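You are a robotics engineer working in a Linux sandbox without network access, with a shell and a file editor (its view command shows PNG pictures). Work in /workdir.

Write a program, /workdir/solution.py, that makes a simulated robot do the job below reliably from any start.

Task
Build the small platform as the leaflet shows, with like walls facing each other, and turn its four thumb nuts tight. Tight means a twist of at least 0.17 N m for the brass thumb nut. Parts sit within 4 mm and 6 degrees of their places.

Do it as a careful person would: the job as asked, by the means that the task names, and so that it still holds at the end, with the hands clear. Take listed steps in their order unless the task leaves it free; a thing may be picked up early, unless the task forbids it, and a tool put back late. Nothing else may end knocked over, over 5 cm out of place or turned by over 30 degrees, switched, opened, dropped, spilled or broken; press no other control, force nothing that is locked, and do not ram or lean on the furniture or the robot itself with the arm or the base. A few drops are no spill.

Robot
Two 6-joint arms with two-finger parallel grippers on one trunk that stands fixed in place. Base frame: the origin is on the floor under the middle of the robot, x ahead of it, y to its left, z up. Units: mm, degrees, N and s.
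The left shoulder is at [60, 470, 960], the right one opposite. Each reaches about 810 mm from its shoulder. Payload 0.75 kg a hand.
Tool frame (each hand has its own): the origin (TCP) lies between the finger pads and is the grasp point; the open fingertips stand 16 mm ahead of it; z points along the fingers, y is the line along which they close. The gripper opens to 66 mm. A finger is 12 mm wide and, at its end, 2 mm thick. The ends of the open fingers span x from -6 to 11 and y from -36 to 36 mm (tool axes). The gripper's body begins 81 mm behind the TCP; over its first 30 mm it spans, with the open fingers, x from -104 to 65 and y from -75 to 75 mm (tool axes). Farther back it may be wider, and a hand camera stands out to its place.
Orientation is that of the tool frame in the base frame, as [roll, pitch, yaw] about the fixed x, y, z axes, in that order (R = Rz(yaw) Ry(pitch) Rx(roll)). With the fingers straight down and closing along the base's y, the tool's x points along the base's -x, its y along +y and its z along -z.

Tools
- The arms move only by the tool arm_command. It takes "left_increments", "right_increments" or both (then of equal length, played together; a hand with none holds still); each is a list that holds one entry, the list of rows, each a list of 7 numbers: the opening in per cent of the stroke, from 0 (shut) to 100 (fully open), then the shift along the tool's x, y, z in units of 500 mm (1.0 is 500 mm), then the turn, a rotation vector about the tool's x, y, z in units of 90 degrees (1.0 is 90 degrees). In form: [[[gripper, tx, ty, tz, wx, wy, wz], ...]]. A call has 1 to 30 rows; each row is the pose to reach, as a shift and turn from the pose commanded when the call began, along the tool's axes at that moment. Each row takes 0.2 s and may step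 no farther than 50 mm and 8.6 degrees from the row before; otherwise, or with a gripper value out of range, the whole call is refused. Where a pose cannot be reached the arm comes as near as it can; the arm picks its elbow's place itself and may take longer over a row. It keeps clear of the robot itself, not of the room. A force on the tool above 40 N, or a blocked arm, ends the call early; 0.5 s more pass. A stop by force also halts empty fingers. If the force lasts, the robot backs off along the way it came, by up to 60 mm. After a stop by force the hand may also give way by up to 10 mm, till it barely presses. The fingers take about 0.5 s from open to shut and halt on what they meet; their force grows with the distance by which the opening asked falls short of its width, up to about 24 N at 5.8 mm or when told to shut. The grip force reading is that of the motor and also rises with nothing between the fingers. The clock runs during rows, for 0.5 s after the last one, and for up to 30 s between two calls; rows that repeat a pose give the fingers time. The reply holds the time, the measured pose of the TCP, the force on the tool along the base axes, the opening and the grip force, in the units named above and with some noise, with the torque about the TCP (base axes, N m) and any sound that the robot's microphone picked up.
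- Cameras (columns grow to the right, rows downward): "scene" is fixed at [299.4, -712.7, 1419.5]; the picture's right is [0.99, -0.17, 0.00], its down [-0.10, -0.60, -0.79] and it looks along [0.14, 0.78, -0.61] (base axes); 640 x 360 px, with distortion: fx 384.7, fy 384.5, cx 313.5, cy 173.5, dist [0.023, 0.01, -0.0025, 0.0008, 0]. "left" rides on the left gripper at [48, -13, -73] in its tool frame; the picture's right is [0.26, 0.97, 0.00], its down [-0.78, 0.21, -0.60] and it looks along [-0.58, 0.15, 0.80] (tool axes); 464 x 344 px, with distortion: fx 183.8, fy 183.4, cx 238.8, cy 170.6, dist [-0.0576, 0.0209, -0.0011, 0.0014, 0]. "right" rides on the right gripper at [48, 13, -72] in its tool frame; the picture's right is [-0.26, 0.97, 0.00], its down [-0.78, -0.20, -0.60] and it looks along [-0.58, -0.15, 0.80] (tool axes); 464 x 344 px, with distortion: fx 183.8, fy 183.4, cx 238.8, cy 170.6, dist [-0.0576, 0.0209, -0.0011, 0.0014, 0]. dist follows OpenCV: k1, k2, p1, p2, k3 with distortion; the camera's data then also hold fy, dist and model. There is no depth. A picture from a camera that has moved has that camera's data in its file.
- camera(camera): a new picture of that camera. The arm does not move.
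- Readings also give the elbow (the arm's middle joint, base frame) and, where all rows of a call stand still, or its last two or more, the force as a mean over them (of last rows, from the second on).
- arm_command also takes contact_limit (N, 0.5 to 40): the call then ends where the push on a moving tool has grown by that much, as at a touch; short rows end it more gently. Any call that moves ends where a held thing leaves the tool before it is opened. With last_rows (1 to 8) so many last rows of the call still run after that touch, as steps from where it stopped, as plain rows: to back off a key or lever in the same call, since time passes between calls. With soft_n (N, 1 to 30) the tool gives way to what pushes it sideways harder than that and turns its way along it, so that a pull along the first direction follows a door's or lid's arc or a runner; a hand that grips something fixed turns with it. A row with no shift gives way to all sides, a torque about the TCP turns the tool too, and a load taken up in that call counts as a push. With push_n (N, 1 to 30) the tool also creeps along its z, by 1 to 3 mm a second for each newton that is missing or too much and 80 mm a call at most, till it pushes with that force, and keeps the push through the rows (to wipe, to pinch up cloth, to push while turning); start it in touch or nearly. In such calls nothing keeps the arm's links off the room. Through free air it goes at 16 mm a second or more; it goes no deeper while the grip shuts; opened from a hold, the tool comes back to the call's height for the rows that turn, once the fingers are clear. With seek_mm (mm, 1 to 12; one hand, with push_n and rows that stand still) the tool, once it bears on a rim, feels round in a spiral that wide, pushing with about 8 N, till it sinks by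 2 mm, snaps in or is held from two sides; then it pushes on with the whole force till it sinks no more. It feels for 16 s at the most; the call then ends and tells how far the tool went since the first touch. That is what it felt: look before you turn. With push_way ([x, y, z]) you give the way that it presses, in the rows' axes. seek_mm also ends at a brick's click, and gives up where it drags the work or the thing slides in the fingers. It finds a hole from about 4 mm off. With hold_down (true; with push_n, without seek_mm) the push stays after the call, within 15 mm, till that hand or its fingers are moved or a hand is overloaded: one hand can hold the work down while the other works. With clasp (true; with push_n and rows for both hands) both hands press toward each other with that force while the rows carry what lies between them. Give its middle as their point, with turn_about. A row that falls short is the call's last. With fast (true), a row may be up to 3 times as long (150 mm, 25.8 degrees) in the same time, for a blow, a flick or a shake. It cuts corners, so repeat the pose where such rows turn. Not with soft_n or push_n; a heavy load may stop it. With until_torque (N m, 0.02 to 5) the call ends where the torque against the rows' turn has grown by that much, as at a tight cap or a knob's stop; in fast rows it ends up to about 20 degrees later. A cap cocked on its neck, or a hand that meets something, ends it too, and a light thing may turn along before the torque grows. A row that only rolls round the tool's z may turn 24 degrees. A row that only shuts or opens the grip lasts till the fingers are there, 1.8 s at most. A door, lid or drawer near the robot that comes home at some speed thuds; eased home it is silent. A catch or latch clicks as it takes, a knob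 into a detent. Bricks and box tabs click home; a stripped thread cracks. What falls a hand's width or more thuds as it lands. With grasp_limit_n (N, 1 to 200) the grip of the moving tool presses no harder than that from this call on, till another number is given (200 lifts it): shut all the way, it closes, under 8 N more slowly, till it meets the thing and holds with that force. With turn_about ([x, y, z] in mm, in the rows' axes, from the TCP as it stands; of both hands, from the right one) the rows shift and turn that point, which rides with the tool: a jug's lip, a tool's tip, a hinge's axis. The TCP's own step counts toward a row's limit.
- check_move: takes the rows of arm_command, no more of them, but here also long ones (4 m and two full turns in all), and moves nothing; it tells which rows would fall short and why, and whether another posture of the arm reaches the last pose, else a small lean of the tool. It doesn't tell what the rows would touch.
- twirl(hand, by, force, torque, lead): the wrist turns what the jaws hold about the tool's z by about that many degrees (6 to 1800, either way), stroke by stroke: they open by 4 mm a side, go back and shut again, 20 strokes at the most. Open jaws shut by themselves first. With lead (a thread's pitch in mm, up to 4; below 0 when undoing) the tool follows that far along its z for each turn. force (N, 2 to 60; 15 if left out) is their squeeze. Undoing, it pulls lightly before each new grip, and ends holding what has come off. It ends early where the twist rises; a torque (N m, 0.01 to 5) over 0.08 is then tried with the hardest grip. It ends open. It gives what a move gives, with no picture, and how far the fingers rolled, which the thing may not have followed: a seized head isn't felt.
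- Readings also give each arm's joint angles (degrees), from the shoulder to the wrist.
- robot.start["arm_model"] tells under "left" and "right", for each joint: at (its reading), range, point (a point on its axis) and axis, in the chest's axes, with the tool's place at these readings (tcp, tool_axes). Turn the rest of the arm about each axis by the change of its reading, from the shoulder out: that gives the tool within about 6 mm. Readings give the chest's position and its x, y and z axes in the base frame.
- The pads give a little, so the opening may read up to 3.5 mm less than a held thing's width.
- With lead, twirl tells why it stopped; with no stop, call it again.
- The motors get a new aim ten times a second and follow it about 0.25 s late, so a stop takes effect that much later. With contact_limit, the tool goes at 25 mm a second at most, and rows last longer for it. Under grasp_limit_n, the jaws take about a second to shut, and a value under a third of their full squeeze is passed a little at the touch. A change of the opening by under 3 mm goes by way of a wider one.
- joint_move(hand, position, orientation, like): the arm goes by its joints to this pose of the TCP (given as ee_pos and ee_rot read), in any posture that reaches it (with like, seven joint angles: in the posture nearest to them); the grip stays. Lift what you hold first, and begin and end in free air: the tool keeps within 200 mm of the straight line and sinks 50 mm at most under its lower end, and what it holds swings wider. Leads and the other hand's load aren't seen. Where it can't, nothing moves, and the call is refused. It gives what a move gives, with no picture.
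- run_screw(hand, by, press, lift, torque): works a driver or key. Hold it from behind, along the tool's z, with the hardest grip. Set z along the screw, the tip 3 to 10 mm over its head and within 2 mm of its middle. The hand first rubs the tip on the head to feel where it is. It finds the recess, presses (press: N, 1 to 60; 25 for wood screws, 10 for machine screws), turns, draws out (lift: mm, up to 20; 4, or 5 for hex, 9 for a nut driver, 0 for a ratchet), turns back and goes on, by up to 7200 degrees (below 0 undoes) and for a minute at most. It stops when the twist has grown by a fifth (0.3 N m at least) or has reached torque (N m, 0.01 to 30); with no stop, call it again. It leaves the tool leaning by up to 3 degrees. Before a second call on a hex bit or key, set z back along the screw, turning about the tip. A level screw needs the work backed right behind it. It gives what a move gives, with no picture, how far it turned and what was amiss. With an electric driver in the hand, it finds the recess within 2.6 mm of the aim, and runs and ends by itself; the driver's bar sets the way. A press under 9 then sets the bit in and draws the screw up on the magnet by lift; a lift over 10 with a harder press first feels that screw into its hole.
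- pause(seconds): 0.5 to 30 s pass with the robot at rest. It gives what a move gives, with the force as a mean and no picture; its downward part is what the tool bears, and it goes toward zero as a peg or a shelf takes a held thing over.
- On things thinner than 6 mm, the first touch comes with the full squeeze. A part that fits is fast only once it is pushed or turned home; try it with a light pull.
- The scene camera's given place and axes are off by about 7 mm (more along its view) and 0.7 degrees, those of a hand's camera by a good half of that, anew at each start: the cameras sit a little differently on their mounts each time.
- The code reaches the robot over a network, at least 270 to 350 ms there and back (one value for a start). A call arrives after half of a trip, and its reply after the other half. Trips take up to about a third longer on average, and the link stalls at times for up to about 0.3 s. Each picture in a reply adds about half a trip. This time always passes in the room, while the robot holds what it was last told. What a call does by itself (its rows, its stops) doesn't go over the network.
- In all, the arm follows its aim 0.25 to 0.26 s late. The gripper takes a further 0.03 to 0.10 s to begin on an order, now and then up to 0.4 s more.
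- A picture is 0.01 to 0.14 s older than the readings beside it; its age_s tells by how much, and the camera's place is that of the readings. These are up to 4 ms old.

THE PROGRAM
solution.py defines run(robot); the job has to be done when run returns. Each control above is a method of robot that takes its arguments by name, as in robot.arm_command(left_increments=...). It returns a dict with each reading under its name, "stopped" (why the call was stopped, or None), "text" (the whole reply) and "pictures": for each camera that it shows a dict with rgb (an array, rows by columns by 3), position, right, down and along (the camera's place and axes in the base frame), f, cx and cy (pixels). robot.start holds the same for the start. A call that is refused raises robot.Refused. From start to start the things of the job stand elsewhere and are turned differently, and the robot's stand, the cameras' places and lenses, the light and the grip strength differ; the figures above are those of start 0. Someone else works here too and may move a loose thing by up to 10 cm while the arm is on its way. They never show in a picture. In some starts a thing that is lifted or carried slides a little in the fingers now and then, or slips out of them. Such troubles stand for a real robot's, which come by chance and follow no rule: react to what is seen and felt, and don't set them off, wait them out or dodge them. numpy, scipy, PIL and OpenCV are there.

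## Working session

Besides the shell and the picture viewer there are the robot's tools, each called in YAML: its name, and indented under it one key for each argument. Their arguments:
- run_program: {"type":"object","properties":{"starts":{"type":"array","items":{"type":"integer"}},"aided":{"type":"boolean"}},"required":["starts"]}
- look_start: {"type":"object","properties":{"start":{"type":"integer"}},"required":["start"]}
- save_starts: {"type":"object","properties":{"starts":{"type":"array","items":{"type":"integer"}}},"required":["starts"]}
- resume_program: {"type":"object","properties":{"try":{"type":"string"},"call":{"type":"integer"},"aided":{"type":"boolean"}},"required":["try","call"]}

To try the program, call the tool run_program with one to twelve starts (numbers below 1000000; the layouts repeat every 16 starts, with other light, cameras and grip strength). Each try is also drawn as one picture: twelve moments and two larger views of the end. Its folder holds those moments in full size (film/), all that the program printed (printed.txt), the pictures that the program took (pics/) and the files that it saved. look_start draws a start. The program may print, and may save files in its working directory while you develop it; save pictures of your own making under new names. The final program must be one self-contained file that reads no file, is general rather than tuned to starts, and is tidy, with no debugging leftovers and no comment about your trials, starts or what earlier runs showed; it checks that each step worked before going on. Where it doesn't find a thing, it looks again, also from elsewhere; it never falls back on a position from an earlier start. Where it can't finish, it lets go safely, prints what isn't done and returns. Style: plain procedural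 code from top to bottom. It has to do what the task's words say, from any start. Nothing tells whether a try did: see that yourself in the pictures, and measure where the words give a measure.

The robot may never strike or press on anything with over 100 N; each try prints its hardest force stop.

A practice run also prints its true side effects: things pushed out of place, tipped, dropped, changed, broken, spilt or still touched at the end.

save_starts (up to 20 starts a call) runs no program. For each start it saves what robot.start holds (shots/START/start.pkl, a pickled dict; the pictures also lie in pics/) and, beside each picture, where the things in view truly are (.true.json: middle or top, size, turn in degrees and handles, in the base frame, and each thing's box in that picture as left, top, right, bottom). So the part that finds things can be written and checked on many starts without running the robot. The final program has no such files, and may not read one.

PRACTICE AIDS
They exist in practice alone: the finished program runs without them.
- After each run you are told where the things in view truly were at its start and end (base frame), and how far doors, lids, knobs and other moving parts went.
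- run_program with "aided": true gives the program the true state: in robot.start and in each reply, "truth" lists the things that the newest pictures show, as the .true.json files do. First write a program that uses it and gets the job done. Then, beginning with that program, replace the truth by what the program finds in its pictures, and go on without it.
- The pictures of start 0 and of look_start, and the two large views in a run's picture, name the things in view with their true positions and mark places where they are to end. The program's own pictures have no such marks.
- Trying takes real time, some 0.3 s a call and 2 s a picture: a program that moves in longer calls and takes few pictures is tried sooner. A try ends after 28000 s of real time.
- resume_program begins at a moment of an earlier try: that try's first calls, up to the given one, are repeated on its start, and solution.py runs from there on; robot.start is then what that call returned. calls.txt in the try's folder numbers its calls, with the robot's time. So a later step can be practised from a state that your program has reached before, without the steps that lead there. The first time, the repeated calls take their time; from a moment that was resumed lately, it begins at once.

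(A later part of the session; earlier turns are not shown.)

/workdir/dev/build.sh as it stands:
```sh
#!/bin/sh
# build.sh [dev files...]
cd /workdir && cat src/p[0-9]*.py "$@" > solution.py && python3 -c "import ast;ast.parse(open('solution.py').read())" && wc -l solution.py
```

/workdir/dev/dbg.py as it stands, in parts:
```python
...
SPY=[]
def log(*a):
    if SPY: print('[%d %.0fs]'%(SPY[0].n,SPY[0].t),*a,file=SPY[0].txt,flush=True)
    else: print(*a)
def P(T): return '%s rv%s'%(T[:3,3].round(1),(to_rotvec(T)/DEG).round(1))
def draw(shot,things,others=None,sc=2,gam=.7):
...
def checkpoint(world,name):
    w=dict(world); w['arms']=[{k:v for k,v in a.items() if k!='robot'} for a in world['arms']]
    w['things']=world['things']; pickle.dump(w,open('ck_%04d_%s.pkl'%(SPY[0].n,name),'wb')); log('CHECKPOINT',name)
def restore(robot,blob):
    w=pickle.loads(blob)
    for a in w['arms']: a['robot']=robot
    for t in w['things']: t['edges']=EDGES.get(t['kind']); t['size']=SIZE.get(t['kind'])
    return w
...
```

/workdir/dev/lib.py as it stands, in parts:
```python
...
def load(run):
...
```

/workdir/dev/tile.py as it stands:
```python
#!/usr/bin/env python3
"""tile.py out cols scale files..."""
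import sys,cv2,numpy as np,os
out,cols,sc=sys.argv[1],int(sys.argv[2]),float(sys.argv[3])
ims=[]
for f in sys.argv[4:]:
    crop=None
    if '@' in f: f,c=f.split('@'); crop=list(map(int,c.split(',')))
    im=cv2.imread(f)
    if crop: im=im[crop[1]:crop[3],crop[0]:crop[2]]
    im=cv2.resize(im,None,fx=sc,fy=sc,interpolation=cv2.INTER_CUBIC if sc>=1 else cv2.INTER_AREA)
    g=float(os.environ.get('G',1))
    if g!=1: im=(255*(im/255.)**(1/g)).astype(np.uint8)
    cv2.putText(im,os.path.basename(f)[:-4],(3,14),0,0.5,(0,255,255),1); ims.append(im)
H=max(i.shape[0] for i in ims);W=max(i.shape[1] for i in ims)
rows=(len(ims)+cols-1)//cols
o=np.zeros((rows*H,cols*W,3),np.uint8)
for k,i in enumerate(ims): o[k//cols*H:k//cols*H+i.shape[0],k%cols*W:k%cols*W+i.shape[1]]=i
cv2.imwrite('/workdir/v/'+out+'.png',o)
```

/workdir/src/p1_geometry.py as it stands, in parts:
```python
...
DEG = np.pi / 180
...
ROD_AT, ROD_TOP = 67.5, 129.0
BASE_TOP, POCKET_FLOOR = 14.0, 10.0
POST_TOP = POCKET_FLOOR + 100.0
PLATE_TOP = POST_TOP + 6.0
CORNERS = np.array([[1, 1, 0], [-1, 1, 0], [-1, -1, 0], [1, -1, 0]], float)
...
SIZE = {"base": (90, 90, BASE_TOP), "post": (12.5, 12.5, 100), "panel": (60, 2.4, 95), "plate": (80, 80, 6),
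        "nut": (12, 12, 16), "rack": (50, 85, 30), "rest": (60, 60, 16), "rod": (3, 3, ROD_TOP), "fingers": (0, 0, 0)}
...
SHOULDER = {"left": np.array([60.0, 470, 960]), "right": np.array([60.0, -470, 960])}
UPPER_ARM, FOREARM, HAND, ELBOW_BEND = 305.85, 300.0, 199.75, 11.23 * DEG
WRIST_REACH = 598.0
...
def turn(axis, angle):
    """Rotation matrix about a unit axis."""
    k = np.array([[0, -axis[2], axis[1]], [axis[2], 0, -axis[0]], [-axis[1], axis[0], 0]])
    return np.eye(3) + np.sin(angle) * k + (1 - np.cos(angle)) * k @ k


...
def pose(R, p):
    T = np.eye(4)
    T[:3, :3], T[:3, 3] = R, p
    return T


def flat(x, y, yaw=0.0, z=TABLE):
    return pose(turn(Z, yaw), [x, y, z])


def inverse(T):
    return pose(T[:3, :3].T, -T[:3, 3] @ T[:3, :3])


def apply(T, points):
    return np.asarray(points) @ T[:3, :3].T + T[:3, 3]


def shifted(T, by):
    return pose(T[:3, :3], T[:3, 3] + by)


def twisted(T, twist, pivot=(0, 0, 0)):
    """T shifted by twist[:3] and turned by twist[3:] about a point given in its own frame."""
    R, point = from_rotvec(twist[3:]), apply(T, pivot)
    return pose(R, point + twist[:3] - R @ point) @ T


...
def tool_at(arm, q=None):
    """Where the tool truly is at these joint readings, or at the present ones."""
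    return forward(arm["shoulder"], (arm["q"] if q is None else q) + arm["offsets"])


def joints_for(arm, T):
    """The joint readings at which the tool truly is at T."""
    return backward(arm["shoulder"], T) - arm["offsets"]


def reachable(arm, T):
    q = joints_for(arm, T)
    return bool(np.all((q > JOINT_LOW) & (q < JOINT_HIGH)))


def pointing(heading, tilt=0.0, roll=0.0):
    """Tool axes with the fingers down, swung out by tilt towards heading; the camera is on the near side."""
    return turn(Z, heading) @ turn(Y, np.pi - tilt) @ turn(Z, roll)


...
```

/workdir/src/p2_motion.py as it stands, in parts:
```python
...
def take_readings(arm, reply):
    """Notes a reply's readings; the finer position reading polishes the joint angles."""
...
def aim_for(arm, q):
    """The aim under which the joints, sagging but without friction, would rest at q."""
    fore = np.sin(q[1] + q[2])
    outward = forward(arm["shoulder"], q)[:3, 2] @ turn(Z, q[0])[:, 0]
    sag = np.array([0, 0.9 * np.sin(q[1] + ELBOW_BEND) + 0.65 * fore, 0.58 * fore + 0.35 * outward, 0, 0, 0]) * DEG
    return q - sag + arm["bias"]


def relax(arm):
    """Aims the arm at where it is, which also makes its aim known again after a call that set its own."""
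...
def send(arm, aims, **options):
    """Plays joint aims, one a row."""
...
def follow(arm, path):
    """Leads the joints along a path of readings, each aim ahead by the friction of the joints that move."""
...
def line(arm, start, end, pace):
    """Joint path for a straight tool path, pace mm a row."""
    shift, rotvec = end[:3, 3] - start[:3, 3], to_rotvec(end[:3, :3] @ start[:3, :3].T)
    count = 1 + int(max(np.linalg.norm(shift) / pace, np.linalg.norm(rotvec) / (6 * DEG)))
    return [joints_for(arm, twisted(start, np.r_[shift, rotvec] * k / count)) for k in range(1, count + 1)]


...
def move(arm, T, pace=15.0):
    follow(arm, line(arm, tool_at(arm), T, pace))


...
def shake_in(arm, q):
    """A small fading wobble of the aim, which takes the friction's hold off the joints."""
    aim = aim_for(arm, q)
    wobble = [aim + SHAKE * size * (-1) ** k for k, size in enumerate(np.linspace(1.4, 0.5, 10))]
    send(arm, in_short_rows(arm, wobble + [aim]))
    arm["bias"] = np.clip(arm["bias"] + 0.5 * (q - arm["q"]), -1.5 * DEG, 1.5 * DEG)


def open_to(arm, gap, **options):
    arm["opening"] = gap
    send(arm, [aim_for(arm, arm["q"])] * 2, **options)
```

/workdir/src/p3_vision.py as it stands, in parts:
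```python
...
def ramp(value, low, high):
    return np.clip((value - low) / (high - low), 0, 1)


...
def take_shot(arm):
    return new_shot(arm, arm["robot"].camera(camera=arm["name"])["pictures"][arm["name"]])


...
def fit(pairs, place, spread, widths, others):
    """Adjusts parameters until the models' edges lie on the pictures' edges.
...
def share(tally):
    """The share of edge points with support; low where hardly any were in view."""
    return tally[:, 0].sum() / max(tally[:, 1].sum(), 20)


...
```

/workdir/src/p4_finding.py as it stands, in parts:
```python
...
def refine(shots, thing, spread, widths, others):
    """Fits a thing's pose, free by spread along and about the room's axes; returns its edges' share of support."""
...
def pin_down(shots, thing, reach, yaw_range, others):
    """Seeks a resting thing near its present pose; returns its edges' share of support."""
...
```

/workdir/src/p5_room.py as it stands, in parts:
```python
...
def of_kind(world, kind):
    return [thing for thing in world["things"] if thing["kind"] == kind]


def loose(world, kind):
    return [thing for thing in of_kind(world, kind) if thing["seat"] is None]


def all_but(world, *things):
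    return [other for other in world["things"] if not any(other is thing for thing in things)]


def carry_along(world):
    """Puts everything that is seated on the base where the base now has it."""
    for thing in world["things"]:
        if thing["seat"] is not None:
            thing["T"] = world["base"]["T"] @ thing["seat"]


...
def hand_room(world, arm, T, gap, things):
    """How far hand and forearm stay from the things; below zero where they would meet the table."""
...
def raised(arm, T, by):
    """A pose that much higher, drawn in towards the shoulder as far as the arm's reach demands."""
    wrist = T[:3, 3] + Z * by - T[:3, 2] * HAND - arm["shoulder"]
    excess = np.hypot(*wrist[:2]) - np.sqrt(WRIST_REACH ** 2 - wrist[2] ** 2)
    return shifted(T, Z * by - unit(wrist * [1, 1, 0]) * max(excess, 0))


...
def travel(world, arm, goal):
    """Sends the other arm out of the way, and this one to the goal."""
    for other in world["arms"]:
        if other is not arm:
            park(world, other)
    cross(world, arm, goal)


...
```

View /workdir/v/a.png

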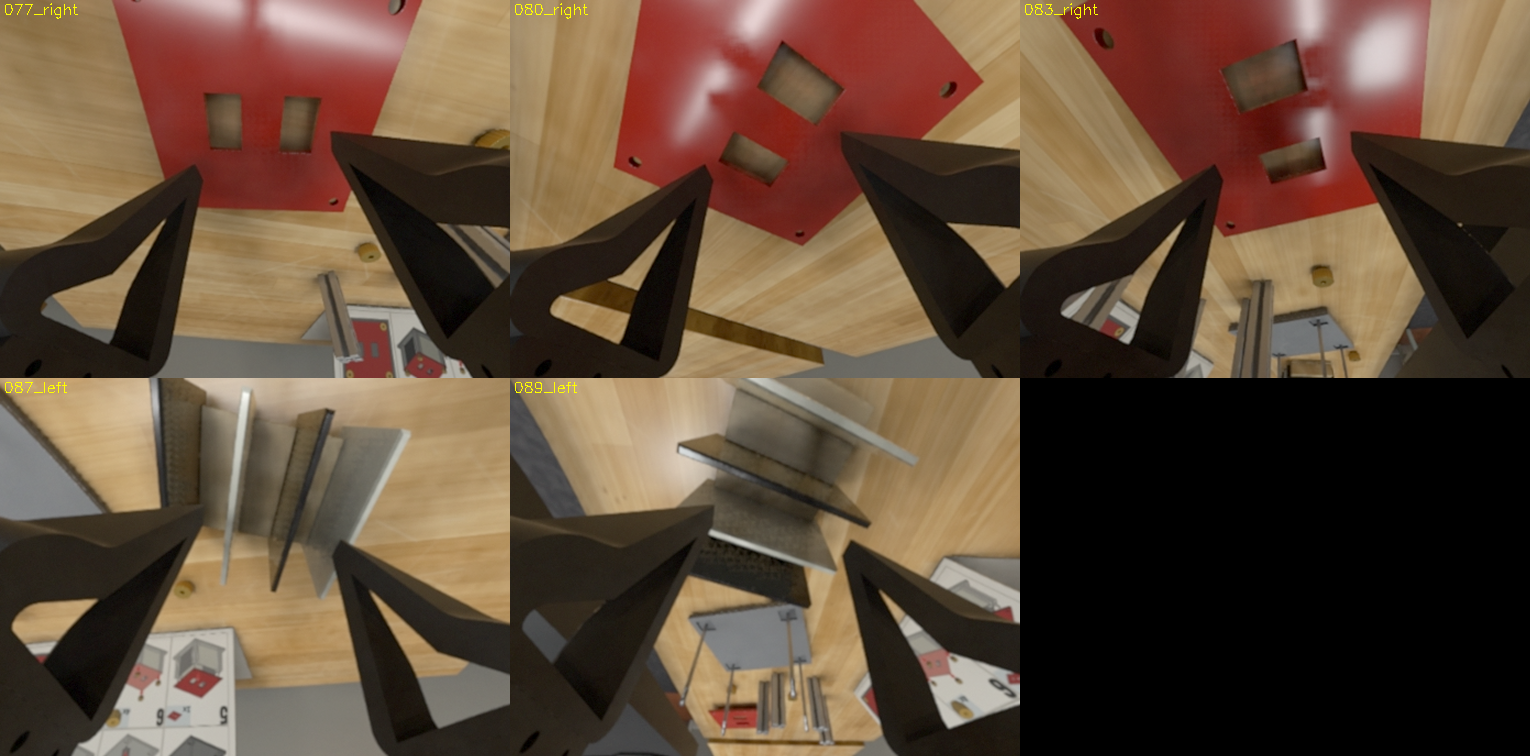

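```bash
cd /workdir
cat > dev/resume.sh <<'EOF'
#!/bin/sh
# resume.sh checkpoint files...
cd /workdir && ck=$1 && shift && python3 -c "
import zlib,base64,sys
print('import zlib,base64\nBLOB=zlib.decompress(base64.b64decode(%r))'%base64.b64encode(zlib.compress(open('$ck','rb').read())))" > dev/blob.py && dev/build.sh dev/dbg.py dev/blob.py "$@"
EOF
chmod +x dev/resume.sh
cat > src/p6_handling.py <<'EOF'
# ---------------------------------------------------------------- ways to grip

# The height at which a part is gripped, the point of the pads that takes it there, its width, and the opening
# with which the fingers go round it. They close along the part's y.
GRIPS = {"post": (86, (3, 0, 6), 25, 48), "panel": (83, (3, 0, 6), 4.8, 26), "plate": (3, (3, 0, 8), 28, 44),
         "nut": (11.5, (0, 0, 8), 24, 44), "rod": (45, (3, 0, 6), 6, 36)}
# How far a part sinks from where it first meets the assembly to its seat.
ENTRY = {"post": ROD_TOP - POCKET_FLOOR, "panel": POST_TOP - BASE_TOP, "plate": ROD_TOP - POST_TOP,
         "nut": ROD_TOP - PLATE_TOP}
TURNS_ALIKE = {"post": 4, "panel": 2, "plate": 2, "nut": 24, "rod": 12}


def grip_pose(kind, tilt):
    """The tool's pose in the frame of a part that it grips, tilted by so many degrees about the closing line."""
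    height, pad = GRIPS[kind][:2]
    R = pointing(0, tilt * DEG)
    return pose(R, Z * height - R @ pad)


def alike(kind, T):
    """All poses in which a part fills the same room as in T."""
    over = pose(turn(Y, np.pi), Z * SIZE[kind][2])
    return [T @ flip @ flat(0, 0, 2 * np.pi * k / TURNS_ALIKE[kind], 0)
            for flip in (np.eye(4), over) for k in range(TURNS_ALIKE[kind])]


def ways(world, arm, part, T, tilts, lift):
    """For each tilt at which the arm can hold the part at T and lift it off: a cost, and the pose alike to use."""
    kind, others, best = part["kind"], all_but(world, part, *of_kind(world, "rest")), {}
    for tilt in tilts:
        grip, options = grip_pose(kind, tilt), []
        for same in alike(kind, T):
            tool = same @ grip
            if tool[2, 2] > -0.3 or abs(tool[2, 1]) > 0.4:
                continue
            stretch = max(np.linalg.norm(apply(tool, -Z * HAND) + Z * up - arm["shoulder"]) for up in (0, lift))
            if stretch < WRIST_REACH and reachable(arm, tool) and reachable(arm, raised(arm, tool, 170)):
                q = joints_for(arm, tool) / DEG
                cost = (tilt / 25) ** 2 + (tilt < 0) + (q[5] / 140) ** 4 + (q[3] / 60) ** 2 + ramp(stretch, 560, 600) * 2
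                options.append((cost, same))
        for cost, same in sorted(options, key=lambda option: option[0])[:8]:
            if cost < best.get(tilt, [np.inf])[0]:
                room = min(hand_room(world, arm, raised(arm, same @ grip, up), GRIPS[kind][3], others)
                           for up in (0, 30, 60, 100))
                cost += 3 * ramp(room, 12, 2)
                if room > 2 and cost < best.get(tilt, [np.inf])[0]:
                    best[tilt] = cost, same
    return best


# ---------------------------------------------------------------- picking and seating

def miss(arm, T):
    """How far the tool, or the foot of what it holds, is from where T would have it."""
    point = arm["grip"][:3, 3] if arm["held"] else Z * 8
    return apply(tool_at(arm), point) - apply(T, point)


def settle(arm, T, within):
    for _ in range(4):
        shake_in(arm, joints_for(arm, T))
        log("  settle", miss(arm, T), (arm["q"] - joints_for(arm, T)) / DEG)
        if np.linalg.norm(miss(arm, T) * [1, 1, 0.6]) < within:
            break


def check_grip(world, arm, shot):
    """Measures how the part sits in the fingers."""
    part, grip, tool = arm["held"], arm["grip"], tool_at(arm)

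    def place(twist):
        arm["grip"] = twisted(grip, twist, Z * GRIPS[part["kind"]][0])
        part["T"] = tool @ arm["grip"]

    spread = np.array([3, 0.7, 3, DEG, 4 * DEG, 1.5 * DEG])
    support = share(fit([(shot, part)], place, spread, (5, 3, 2, 1.2, 0.8), all_but(world, part)))
    log("  grip", round(support, 2), P(arm["grip"] @ inverse(grip)), "gap", arm["gap"])
    snap(shot, [part], world["things"])


def pick(world, arm, part, T, tilt):
    """Grips a part, which stands as in T, and lifts it a little."""
    kind, grip = part["kind"], grip_pose(part["kind"], tilt)
    part["T"], arm["opening"] = T, GRIPS[kind][3]
    travel(world, arm, raised(arm, T @ grip, 55))
    shot = take_shot(arm)
    support = pin_down([shot], part, 9, 0 if kind == "nut" else 9 * DEG, world["things"])
    log("pick", kind, arm["name"], tilt, round(support, 2), P(inverse(T) @ part["T"]))
    snap(shot, [part], world["things"])
    goal = part["T"] @ grip
    follow(arm, line(arm, tool_at(arm), raised(arm, goal, 35), 15) + line(arm, raised(arm, goal, 35), shifted(goal, Z * 6), 8))
    settle(arm, shifted(goal, Z * 5), 1.2)
    move(arm, goal, 2)
    log("  at", miss(arm, goal))
    open_to(arm, 0)
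    arm["held"], arm["grip"] = part, inverse(tool_at(arm)) @ part["T"]
    log("  shut", arm["gap"], miss(arm, goal))
    move(arm, raised(arm, goal, 35), 6)
    check_grip(world, arm, take_shot(arm))


def seat_part(world, arm, seat):
    part, base = arm["held"], world["base"]
    entry = ENTRY[part["kind"]]

    def over(height):
        return shifted(base["T"] @ seat @ inverse(arm["grip"]), Z * height)

    travel(world, arm, raised(arm, over(0), entry + 25))
    for height in (entry + 4,):
        shot = take_shot(arm)
        check_grip(world, arm, shot)
        before = base["T"]
        support = refine([shot], base, [2, 2, 0, 0, 0, DEG], (3, 2, 1.2, 0.8), all_but(world, *of_kind(world, "rod")))
        carry_along(world)
        log("  base", round(support, 2), P(inverse(before) @ base["T"]))
        snap(shot, [base], all_but(world, *of_kind(world, "rod")))
        move(arm, over(height + 2), 6)
        settle(arm, over(height), 0.6)
    check_grip(world, arm, take_shot(arm))
    for height in [entry, entry - 4, entry - 10] + list(np.arange(entry - 30, 10, -30)) + [6, 0, -4]:
        move(arm, over(height), 2 if height > entry - 12 else 5)
        log("  down", height, miss(arm, over(height)), (arm["q"] - joints_for(arm, over(height))) / DEG, arm["force"])
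        if miss(arm, over(height))[2] > 5:
            break
    check_grip(world, arm, take_shot(arm))
    part["seat"], arm["held"] = seat, None
    open_to(arm, GRIPS[part["kind"]][3] - 6)
    move(arm, raised(arm, tool_at(arm), 60), 10)
    carry_along(world)
    shot = take_shot(arm)
    log("  seated", pin_down([shot], base, 6, 3 * DEG, all_but(world, *of_kind(world, "rod"))), P(inverse(before) @ base["T"]))
    carry_along(world)
    snap(shot, [part, base], all_but(world, *of_kind(world, "rod")))


POST_SEATS = [pose(np.eye(3), corner * ROD_AT + Z * POCKET_FLOOR) for corner in CORNERS]
PANEL_SEATS = [flat(0, 0, k * 90 * DEG, BASE_TOP) @ flat(0, ROD_AT, 0, 0) for k in range(4)]
PLATE_SEAT = flat(0, 0, 90 * DEG, POST_TOP)
NUT_SEATS = [pose(np.eye(3), corner * ROD_AT + Z * PLATE_TOP) for corner in CORNERS]


def best_transfer(world, parts, seats, tilts):
    options = []
    for arm in world["arms"]:
        kind = parts[0]["kind"]
        ends = [ways(world, arm, parts[0], world["base"]["T"] @ seat, tilts, ENTRY[kind] + 8) for seat in seats]
        for part in parts:
            for tilt, (cost, T) in ways(world, arm, part, part["T"], tilts, 30).items():
                options += [(cost + 2 * end[tilt][0], arm, part, T, tilt, inverse(world["base"]["T"]) @ end[tilt][1])
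                            for end in ends if tilt in end]
    return min(options, key=lambda option: option[0])[1:] if options else None


def free_seats(world, seats):
    taken = [thing["seat"][:3, 3] for thing in world["things"] if thing["seat"] is not None]
    return [seat for seat in seats if all(np.linalg.norm(seat[:3, 3] - place) > 5 for place in taken)]


EOF
cat >> dev/dbg.py <<'EOF'
def snap(shot,things,others):
    if SPY:
        snap.k=getattr(snap,'k',0)+1
        cv2.imwrite('snap_%04d_%03d.jpg'%(SPY[0].n,snap.k),draw(shot,things,[o for o in others if not(len(things)==1 and o is things[0])]))
def truth_of(robot,name):
    robot.camera(camera='scene'); return [(t['centre'],t['yaw'],t['tilt']) for t in robot.truth if name in t['name']]
def resumed(robot):
    w=restore(robot,BLOB); return w
EOF
cat > dev/x7.py <<'EOF'
def main(robot):
    world=resumed(robot); robot.n=57
    for k in range(4):
        t0=time.process_time()
        arm,part,T,tilt,seat=best_transfer(world,loose(world,'post'),free_seats(world,POST_SEATS),range(0,50,10))
        log('plan',time.process_time()-t0,P(seat))
        pick(world,arm,part,T,tilt); seat_part(world,arm,seat); checkpoint(world,'post')
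        log(truth_of(robot,'post'))
EOF
dev/resume.sh runs/011_start9/ck_0057_survey.pkl dev/x7.py; sed -n 55,59p runs/011_start9/calls.txt | cut -c1-150
```

```text
1225 solution.py
55 107.3 s camera
56 110.9 s arm_command
57 111.2 s camera
58 130.3 s arm_command
59 133.7 s arm_command
```

resume_program:
  try: "011_start9"
  call: 57
  aided: true

```text
start 9: the program ran to its end; ended at 294 s after 92 calls; force stops 0; side effects: none; picture: runs/012_start9/film.png
truly, at the start (base frame, mm): platform base middle [386.0, 65.0, 805.0], turned 106.0 degrees; slotted post middle [557.0, -198.0, 790.0], turned 131.0 degrees; slotted post middle [519.0, -90.0, 790.0], turned -142.0 degrees; slotted post middle [434.0, -76.0, 790.0], turned 82.0 degrees; slotted post middle [405.0, -122.0, 790.0], turned 176.0 degrees; white wall panel middle [414.0, 397.0, 795.0], turned -18.0 degrees; black wall panel middle [402.0, 359.0, 795.0], turned -18.0 degrees; black wall panel middle [377.0, 283.0, 795.0], turned -18.0 degrees; white wall panel middle [390.0, 321.0, 795.0], turned -18.0 degrees; top plate middle [345.0, -339.0, 759.0], turned -81.0 degrees; brass thumb nut middle [271.0, 208.0, 748.0], turned -91.0 degrees; brass thumb nut middle [526.0, 212.0, 748.0], turned 154.0 degrees; brass thumb nut middle [480.0, -177.0, 748.0], turned 92.0 degrees; brass thumb nut middle [327.0, -146.0, 748.0], turned -57.0 degrees; panel rack middle [396.0, 340.0, 755.0], turned -108.0 degrees; leaflet middle [726.0, 55.0, 873.0], turned -89.0 degrees
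truly, at the end (base frame, mm): platform base middle [385.0, 66.0, 805.0], turned 105.0 degrees; slotted post middle [338.0, -17.0, 800.0], turned -165.0 degrees; slotted post middle [303.0, 113.0, 800.0], turned -75.0 degrees; slotted post middle [468.0, 18.0, 800.0], turned 16.0 degrees; slotted post middle [405.0, -122.0, 790.0], turned 176.0 degrees; white wall panel middle [414.0, 397.0, 795.0], turned -18.0 degrees; black wall panel middle [402.0, 359.0, 795.0], turned -18.0 degrees; black wall panel middle [377.0, 283.0, 795.0], turned -18.0 degrees; white wall panel middle [390.0, 321.0, 795.0], turned -18.0 degrees; top plate middle [345.0, -339.0, 759.0], turned -81.0 degrees; brass thumb nut middle [271.0, 208.0, 748.0], turned -91.0 degrees; brass thumb nut middle [526.0, 212.0, 748.0], turned 154.0 degrees; brass thumb nut middle [480.0, -177.0, 748.0], turned 92.0 degrees; brass thumb nut middle [327.0, -146.0, 748.0], turned -57.0 degrees; leaflet middle [726.0, 55.0, 873.0], turned -89.0 degrees; panel rack middle [396.0, 340.0, 755.0], turned -108.0 degrees
CRASH TypeError: cannot unpack non-iterable NoneType object
```

```bash
cd /workdir && cat runs/012_start9/log.txt | cut -c1-150 | head -64; python3 dev/tile.py a 3 0.58 $(ls runs/012_start9/snap*.jpg | head -7) $(ls runs/012_start9/snap*.jpg | sed -n '17,18p')
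```

```text
[57 111s] plan 0.2915346229999999 [-67.5 -67.5  10. ] rv[ 0.  0. 90.]
[60 122s] pick post right 10 0.79 [ 0.4 -0.2  0. ] rv[ 0.   0.  -0.6]
[62 128s]   settle [-1.16 -1.12 -2.8 ] [ 0.05  0.23  0.06 -0.29  0.19  0.06]
[63 131s]   settle [ 0.69  0.6  -0.33] [ 0.02  0.12 -0.15  0.   -0.11  0.06]
[64 133s]   at [0.54 0.95 2.61]
[65 134s]   shut 24.5 [-0.71  1.14  1.83]
[67 136s]   grip 0.8 [0.6 0.9 0. ] rv[-0.   0.7 -0.1] gap 24.5
[69 141s]   grip 0.89 [ 0.2  0.1 -0.2] rv[-0.2 -0.  -0.2] gap 24.5
[69 141s]   base 0.84 [0.3 0.2 0. ] rv[ 0.   0.  -0.1]
[71 147s]   settle [ 0.23 -1.55 -0.08] [-0.04 -0.1   0.16 -0.14  0.09  0.07]
[72 150s]   settle [0.63 1.08 0.63] [ 0.04 -0.13  0.12 -0.04 -0.33 -0.03]
[73 153s]   settle [-0.93 -0.71 -0.77] [ 0.06 -0.11  0.32 -0.03 -0.09 -0.03]
[74 156s]   settle [0.33 2.36 2.67] [ 0.03 -0.   -0.46  0.15  0.07 -0.03]
[75 156s]   grip 0.88 [ 0.1  0.  -0.3] rv[-0.1 -0.1 -0.1] gap 24.5
[76 158s]   down 119.0 [ 0.76 -0.47 -1.99] [ 0.02 -0.13  0.6  -0.2  -0.63  0.04] [1.3 1.9 0.6]
[77 160s]   down 115.0 [0.5  0.44 1.77] [-0.05 -0.18 -0.    0.08 -0.04 -0.36] [0.2 0.4 0.4]
[78 162s]   down 109.0 [-0.76 -1.52 -3.23] [-0.06  0.23  0.2   0.05  0.01  0.2 ] [-0.9 -1.  -0.5]
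[79 164s]   down 89.0 [ 0.13  0.27 -0.83] [-0.    0.23 -0.25  0.    0.12  0.21] [1.  0.6 0.4]
[80 166s]   down 59.0 [-0.74 -0.96 -2.31] [ 0.03  0.18  0.12 -0.04 -0.01  0.07] [ 0.  -0.8 -0.4]
[81 168s]   down 29.0 [-0.64 -0.74 -0.58] [ 0.06  0.18 -0.24 -0.13  0.39  0.02] [-0.1  0.4  0.3]
[82 170s]   down 6 [-1.23 -0.49 -2.21] [ 0.01  0.03  0.4   0.18 -0.35 -0.39] [ 1.   1.6 -0.2]
[83 172s]   down 0 [-0.5   0.03  1.3 ] [-0.   -0.17  0.05  0.1   0.12 -0.24] [-4.2 -5.4  2.8]
[84 173s]   down -4 [0.17 0.58 5.1 ] [-0.07 -0.55 -0.    0.16  0.31  0.16] [-2.1 -2.9 10.9]
[85 173s]   grip 0.8 [-0.2 -0.  -0.1] rv[-0.4 -0.4  0.4] gap 24.5
[88 177s]   seated 0.850980615871407 [ 0.  -0.1  0. ] rv[ 0.   0.  -0.1]
[88 177s] CHECKPOINT post
[89 177s] [([339.0, -18.0, 800.0], -164.0, 0), ([519.0, -90.0, 790.0], -142.0, 0), ([434.0, -76.0, 790.0], 82.0, 0), ([405.0, -122.0, 790.0], 176.0, 0
[89 177s] plan 0.13878858399999983 [-67.5  67.5  10. ] rv[ 0.  0. 90.]
[91 183s] pick post right 30 0.84 [ 1.9 -0.1  0. ] rv[0.  0.  0.1]
[93 189s]   settle [ 0.81 -0.67 -0.97] [-0.04  0.23 -0.34 -0.29  0.39  0.4 ]
[94 190s]   at [-0.61  0.03  0.38]
[95 191s]   shut 24.5 [-1.63  1.4  -0.  ]
[97 194s]   grip 0.86 [ 0.9  1.1 -0.3] rv[0.2 0.7 0.7] gap 24.5
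[99 199s]   grip 0.91 [ 0.3  0.2 -0.4] rv[-0.2 -0.2 -0.3] gap 24.5
[99 199s]   base 0.9 [0.1 0.9 0. ] rv[ 0.   0.  -0.3]
[101 204s]   settle [-1.85 -1.7  -1.58] [ 0.09 -0.19  0.56  0.    0.07 -0.46]
[102 208s]   settle [0.25 1.81 2.33] [ 0.06  0.05 -0.45  0.02  0.04 -0.16]
[103 211s]   settle [ 1.3   0.49 -1.82] [ 0.02  0.05  0.24 -0.19 -0.47 -0.06]
[104 214s]   settle [-0.71 -1.63 -4.55] [-0.08  0.04  0.73  0.21 -0.28 -0.26]
[105 214s]   grip 0.9 [0.  0.1 0. ] rv[-0.1  0.  -0.2] gap 24.5
[106 216s]   down 119.0 [ 0.98 -1.29 -0.97] [-0.05  0.12 -0.14 -0.24  0.22  0.2 ] [ 4.9  9.  -0.4]
[107 217s]   down 115.0 [ 0.13 -0.65  3.  ] [-0.09  0.01 -0.6   0.03  0.69  0.12] [3.9 6.7 0.5]
[108 219s]   down 109.0 [ 0.4  -0.54  0.69] [-0.11 -0.03 -0.06  0.15  0.21 -0.41] [ 0.9  0.8 -0.5]
[109 221s]   down 89.0 [0.48 1.15 3.8 ] [-0.1  -0.2  -0.21  0.24  0.07  0.12] [-0.2  1.6  1.7]
[110 224s]   down 59.0 [0.4  0.83 2.96] [-0.11  0.01 -0.5   0.21  0.41  0.04] [ 0.  -0.7  1.1]
[111 226s]   down 29.0 [0.15 0.97 4.41] [-0.11 -0.26 -0.23  0.28  0.29  0.2 ] [0.3 1.6 1.3]
[112 228s]   down 6 [-0.31  1.01  3.58] [-0.07  0.02 -0.68  0.15  0.72  0.23] [-1.3 -0.6  2.4]
[113 230s]   down 0 [-0.2   1.31  4.26] [-0.05 -0.25 -0.25  0.2   0.3   0.25] [-0.1  1.   2.5]
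[114 231s]   down -4 [-0.13  1.68  5.39] [-0.12 -0.39 -0.11  0.51  0.26 -0.17] [ 1.1 -3.4  9.9]
[115 231s]   grip 0.84 [-0.2 -0.  -0.2] rv[-0.3  0.4  0.6] gap 24.5
[118 236s]   seated 0.864239544751516 [-0.6  0.7  0. ] rv[ 0.   0.  -0.7]
[118 236s] CHECKPOINT post
[119 236s] [([338.0, -17.0, 800.0], -165.0, 0), ([303.0, 113.0, 800.0], -75.0, 0), ([434.0, -76.0, 790.0], 82.0, 0), ([405.0, -122.0, 790.0], 176.0, 0
[119 236s] plan 0.14954657500000001 [ 67.5 -67.5  10. ] rv[0. 0. 0.]
[121 240s] pick post right 30 0.79 [ 0.4 -0.4  0. ] rv[0. 0. 0.]
[123 246s]   settle [-0.28  0.87  0.37] [-0.04  0.16 -0.36  0.23  0.52  0.16]
[124 248s]   at [1.92 1.77 3.54]
[125 249s]   shut 24.3 [0.56 2.07 2.93]
[127 251s]   grip 0.86 [ 0.5 -0.7 -1.6] rv[-1.1 -0.   1.3] gap 24.3
[129 257s]   grip 0.88 [ 0.5 -0.1 -0.3] rv[-0.2 -0.   0. ] gap 24.3
[129 257s]   base 0.6 [-0.   0.3  0. ] rv[0.  0.  0.1]
[131 262s]   settle [-0.93  2.58  1.53] [-0.01 -0.08 -0.15  0.48 -0.18 -0.05]
[132 266s]   settle [-1.67 -0.93 -1.74] [-0.01 -0.07  0.34  0.18  0.1   0.25]
[133 269s]   settle [0.15 0.53 1.5 ] [ 0.01 -0.06 -0.14 -0.02  0.07  0.25]
```

View /workdir/v/a.png

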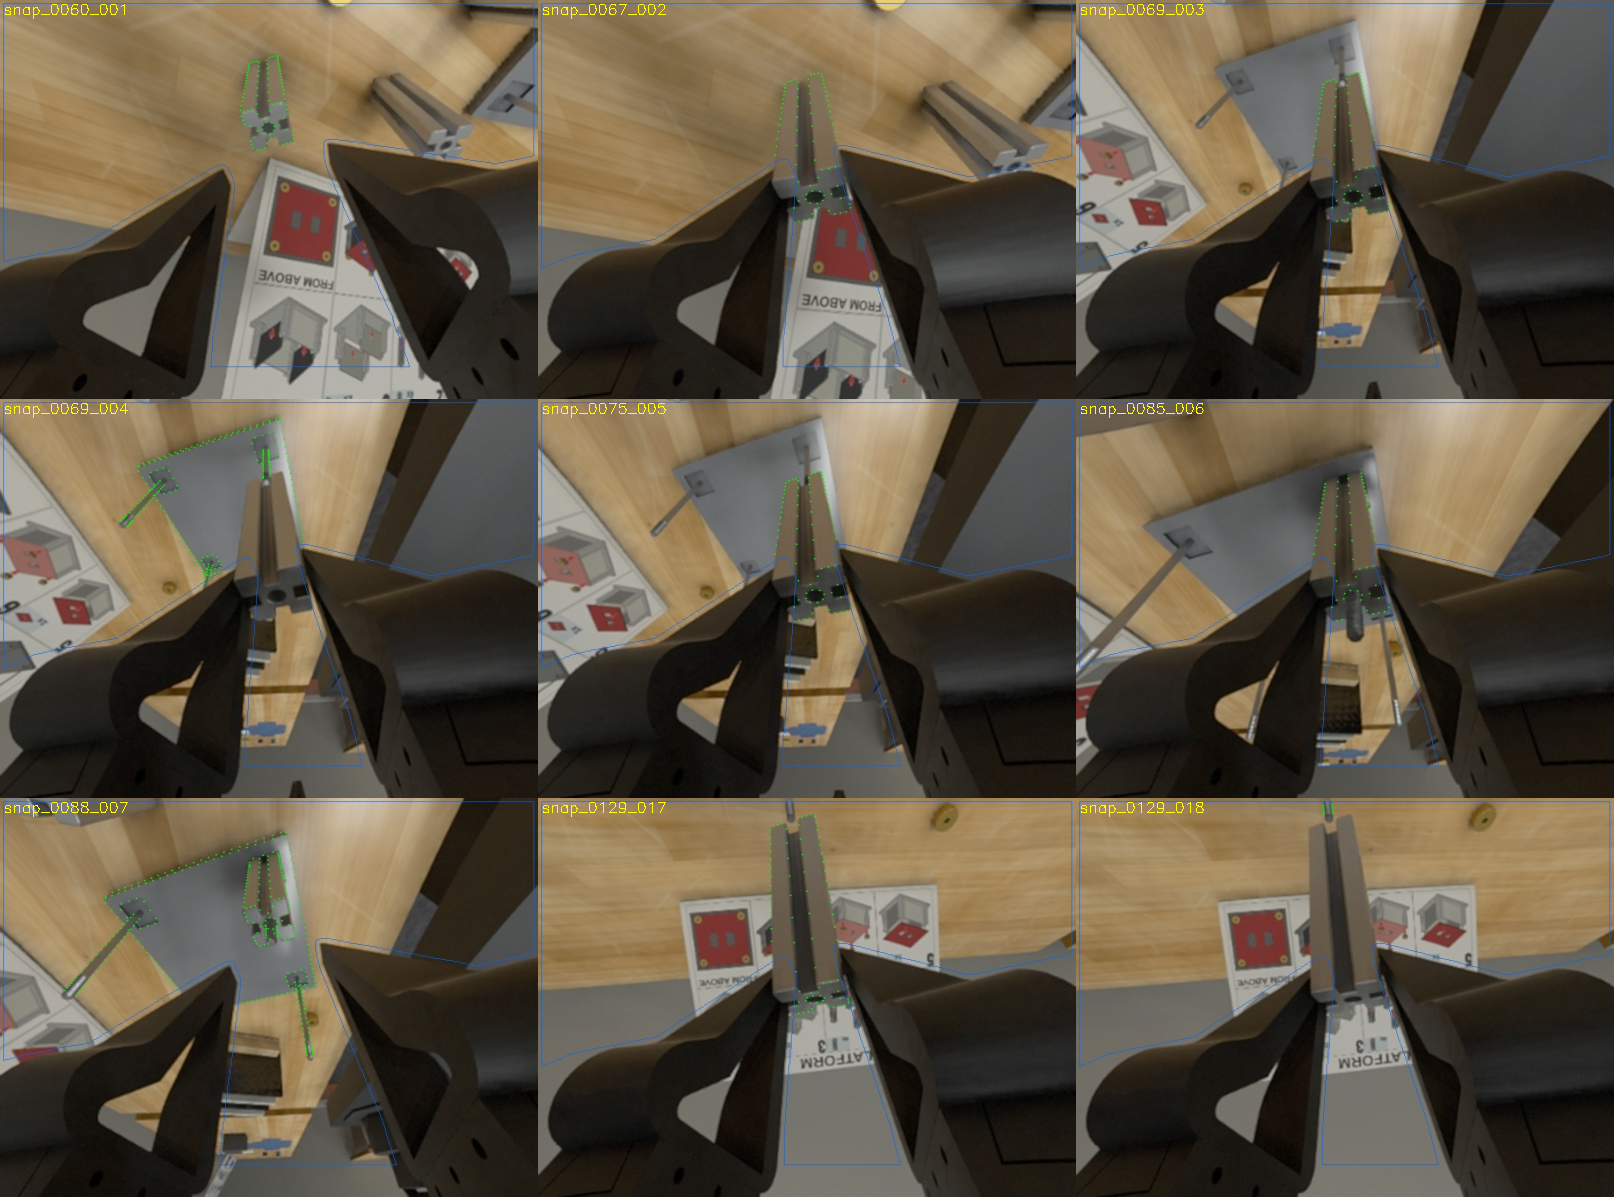

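```bash
cd /workdir
cat > dev/x8.py <<'EOF'
def main(robot):
    world=resumed(robot); robot.n=71
    a=world['arms'][1]; take_readings(a,robot.start); a['opening']=0; relax(a)
    for j,step in((0,.06),(2,.12),(4,.1),(3,.1),(1,.18)):
        c=a['aim'].copy(); q0=a['q'].copy(); out=[]; e=np.eye(6)[j]*DEG
        for k in list(range(1,11))+list(range(9,-11,-1))+[0]:
            send(a,[c+e*k*step]); out.append('%.2f:%.2f'%(k*step,(a['q']-q0)[j]/DEG))
        log('stair',j,' '.join(out),(a['q']-q0)/DEG)
        if j in(1,3): continue
        out=[]
        for A in np.array([4,4,5,5,6,6,7,7,8,8,10,10,12,-4,-4,-5,-5,-6,-6,-7,-7,-8,-8,-10,-10,-12])*step:
            q1=a['q'].copy(); c=a['aim'].copy(); c[j]=aim_for(a,q1)[j]
            send(a,[c+e*A,c]); out.append('%.2f:%.2f'%(A,(a['q']-q1)[j]/DEG))
        log('pulse',j,' '.join(out),(a['q']-q0)/DEG)
EOF
dev/resume.sh runs/011_start9/ck_0057_survey.pkl dev/x8.py; sed -n 69,72p runs/012_start9/calls.txt | cut -c1-150
```

```text
1231 solution.py
69 141.7 s camera
70 143.7 s arm_command
71 146.7 s arm_command
72 149.8 s arm_command
```

resume_program:
  try: "012_start9"
  call: 68

```text
start 9: the program ran to its end; ended at 407 s after 234 calls; force stops 0; side effects: kit post is still touched; picture: runs/013_start9/film.png
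truly, at the start (base frame, mm): platform base middle [386.0, 65.0, 805.0], turned 106.0 degrees; slotted post middle [557.0, -198.0, 790.0], turned 131.0 degrees; slotted post middle [519.0, -90.0, 790.0], turned -142.0 degrees; slotted post middle [434.0, -76.0, 790.0], turned 82.0 degrees; slotted post middle [405.0, -122.0, 790.0], turned 176.0 degrees; white wall panel middle [414.0, 397.0, 795.0], turned -18.0 degrees; black wall panel middle [402.0, 359.0, 795.0], turned -18.0 degrees; black wall panel middle [377.0, 283.0, 795.0], turned -18.0 degrees; white wall panel middle [390.0, 321.0, 795.0], turned -18.0 degrees; top plate middle [345.0, -339.0, 759.0], turned -81.0 degrees; brass thumb nut middle [271.0, 208.0, 748.0], turned -91.0 degrees; brass thumb nut middle [526.0, 212.0, 748.0], turned 154.0 degrees; brass thumb nut middle [480.0, -177.0, 748.0], turned 92.0 degrees; brass thumb nut middle [327.0, -146.0, 748.0], turned -57.0 degrees; panel rack middle [396.0, 340.0, 755.0], turned -108.0 degrees; leaflet middle [726.0, 55.0, 873.0], turned -89.0 degrees
truly, at the end (base frame, mm): platform base middle [386.0, 65.0, 805.0], turned 106.0 degrees; slotted post middle [339.0, -6.0, 946.0], turned -164.0 degrees; slotted post middle [519.0, -90.0, 790.0], turned -142.0 degrees; slotted post middle [434.0, -76.0, 790.0], turned 82.0 degrees; slotted post middle [405.0, -122.0, 790.0], turned 176.0 degrees; white wall panel middle [414.0, 397.0, 795.0], turned -18.0 degrees; black wall panel middle [402.0, 359.0, 795.0], turned -18.0 degrees; black wall panel middle [377.0, 283.0, 795.0], turned -18.0 degrees; white wall panel middle [390.0, 321.0, 795.0], turned -18.0 degrees; top plate middle [345.0, -339.0, 759.0], turned -81.0 degrees; brass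 thumb nut middle [271.0, 208.0, 748.0], turned -91.0 degrees; brass thumb nut middle [526.0, 212.0, 748.0], turned 154.0 degrees; brass thumb nut middle [480.0, -177.0, 748.0], turned 92.0 degrees; brass thumb nut middle [327.0, -146.0, 748.0], turned -57.0 degrees; panel rack middle [396.0, 340.0, 755.0], turned -108.0 degrees; leaflet middle [726.0, 55.0, 873.0], turned -89.0 degrees
```

```bash
cd /workdir && cat runs/013_start9/log.txt
```

```text
[103 175s] stair 0 0.06:-0.02 0.12:-0.02 0.18:-0.02 0.24:0.02 0.30:-0.02 0.36:-0.01 0.42:0.02 0.48:0.04 0.54:0.05 0.60:0.25 0.54:0.25 0.48:0.26 0.42:0.27 0.36:0.27 0.30:0.27 0.24:0.27 0.18:0.27 0.12:0.26 0.06:0.21 0.00:0.21 -0.06:0.21 -0.12:0.20 -0.18:0.17 -0.24:0.11 -0.30:-0.02 -0.36:-0.12 -0.42:-0.13 -0.48:-0.18 -0.54:-0.22 -0.60:-0.25 0.00:-0.26 [-0.26  0.01 -0.08 -0.02  0.21  0.  ]
[129 208s] pulse 0 0.24:0.02 0.24:0.01 0.30:0.06 0.30:0.04 0.36:0.01 0.36:0.07 0.42:-0.01 0.42:0.12 0.48:-0.02 0.48:0.10 0.60:0.23 0.60:0.00 0.72:0.29 -0.24:-0.05 -0.24:0.01 -0.30:0.00 -0.30:0.00 -0.36:0.00 -0.36:0.00 -0.42:0.00 -0.42:0.01 -0.48:-0.01 -0.48:0.00 -0.60:-0.01 -0.60:-0.02 -0.72:-0.09 [ 0.52 -0.08  0.39  0.17  0.08  0.1 ]
[160 241s] stair 2 0.12:-0.02 0.24:-0.03 0.36:-0.05 0.48:-0.00 0.60:0.17 0.72:0.19 0.84:0.33 0.96:0.33 1.08:0.34 1.20:0.41 1.08:0.43 0.96:0.46 0.84:0.40 0.72:0.30 0.60:0.29 0.48:0.10 0.36:0.04 0.24:0.03 0.12:-0.09 0.00:-0.23 -0.12:-0.56 -0.24:-0.58 -0.36:-0.59 -0.48:-0.65 -0.60:-0.68 -0.72:-0.71 -0.84:-0.94 -0.96:-1.00 -1.08:-1.08 -1.20:-1.09 0.00:-0.56 [ 0.11  0.03 -0.56 -0.1  -0.28  0.  ]
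[186 274s] pulse 2 0.48:-0.02 0.48:0.44 0.60:0.17 0.60:0.32 0.72:0.11 0.72:-0.00 0.84:0.17 0.84:0.29 0.96:0.52 0.96:0.41 1.20:0.12 1.20:0.07 1.44:0.20 -0.48:-0.02 -0.48:-0.00 -0.60:-0.07 -0.60:-0.23 -0.72:0.01 -0.72:-0.45 -0.84:-0.29 -0.84:-0.50 -0.96:-0.01 -0.96:-0.05 -1.20:-0.49 -1.20:-0.02 -1.44:-0.26 [ 0.08  0.1  -0.16 -0.07 -0.26  0.  ]
[217 307s] stair 4 0.10:0.47 0.20:0.48 0.30:0.48 0.40:0.26 0.50:0.36 0.60:0.37 0.70:0.38 0.80:0.48 0.90:0.42 1.00:1.34 0.90:1.11 0.80:1.11 0.70:0.91 0.60:0.88 0.50:0.69 0.40:0.68 0.30:0.67 0.20:0.45 0.10:0.47 0.00:0.46 -0.10:0.30 -0.20:0.27 -0.30:0.32 -0.40:0.07 -0.50:0.06 -0.60:-0.16 -0.70:-0.17 -0.80:-0.17 -0.90:-0.45 -1.00:-0.51 0.00:0.03 [ 0.06  0.01  0.23 -0.11  0.03  0.  ]
[243 341s] pulse 4 0.40:0.13 0.40:-0.02 0.50:0.00 0.50:0.03 0.60:0.25 0.60:0.21 0.70:0.23 0.70:0.01 0.80:-0.12 0.80:0.12 1.00:0.08 1.00:-0.01 1.20:-0.16 -0.40:-0.44 -0.40:-0.27 -0.50:-0.23 -0.50:-0.21 -0.60:-0.00 -0.60:-0.38 -0.70:-0.30 -0.70:-0.32 -0.80:-0.37 -0.80:-0.41 -1.00:-0.46 -1.00:-0.30 -1.20:0.00 [-0.02 -0.02  0.3   0.19 -2.89 -0.1 ]
[274 374s] stair 3 0.10:0.00 0.20:0.00 0.30:0.00 0.40:0.00 0.50:0.11 0.60:0.20 0.70:0.21 0.80:0.21 0.90:0.81 1.00:0.81 0.90:0.81 0.80:0.81 0.70:0.52 0.60:0.51 0.50:0.41 0.40:0.41 0.30:0.40 0.20:0.11 0.10:0.11 0.00:0.11 -0.10:-0.09 -0.20:-0.10 -0.30:-0.10 -0.40:-0.10 -0.50:-0.69 -0.60:-0.79 -0.70:-0.80 -0.80:-0.80 -0.90:-0.80 -1.00:-0.80 0.00:-0.61 [-0.03  0.06 -0.09 -0.61 -0.23  0.  ]
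[305 407s] stair 1 0.18:0.01 0.36:-0.04 0.54:-0.03 0.72:0.02 0.90:0.30 1.08:0.37 1.26:0.47 1.44:0.80 1.62:1.01 1.80:1.38 1.62:1.38 1.44:1.40 1.26:1.36 1.08:1.37 0.90:1.35 0.72:1.36 0.54:1.34 0.36:1.35 0.18:1.29 0.00:1.28 -0.18:1.16 -0.36:0.54 -0.54:0.50 -0.72:0.50 -0.90:-0.02 -1.08:-0.11 -1.26:-0.12 -1.44:-0.77 -1.62:-0.77 -1.80:-0.83 0.00:-0.70 [ 0.   -0.7   0.19  0.3   0.09  0.  ]
[305 407s] END cpu 1
```

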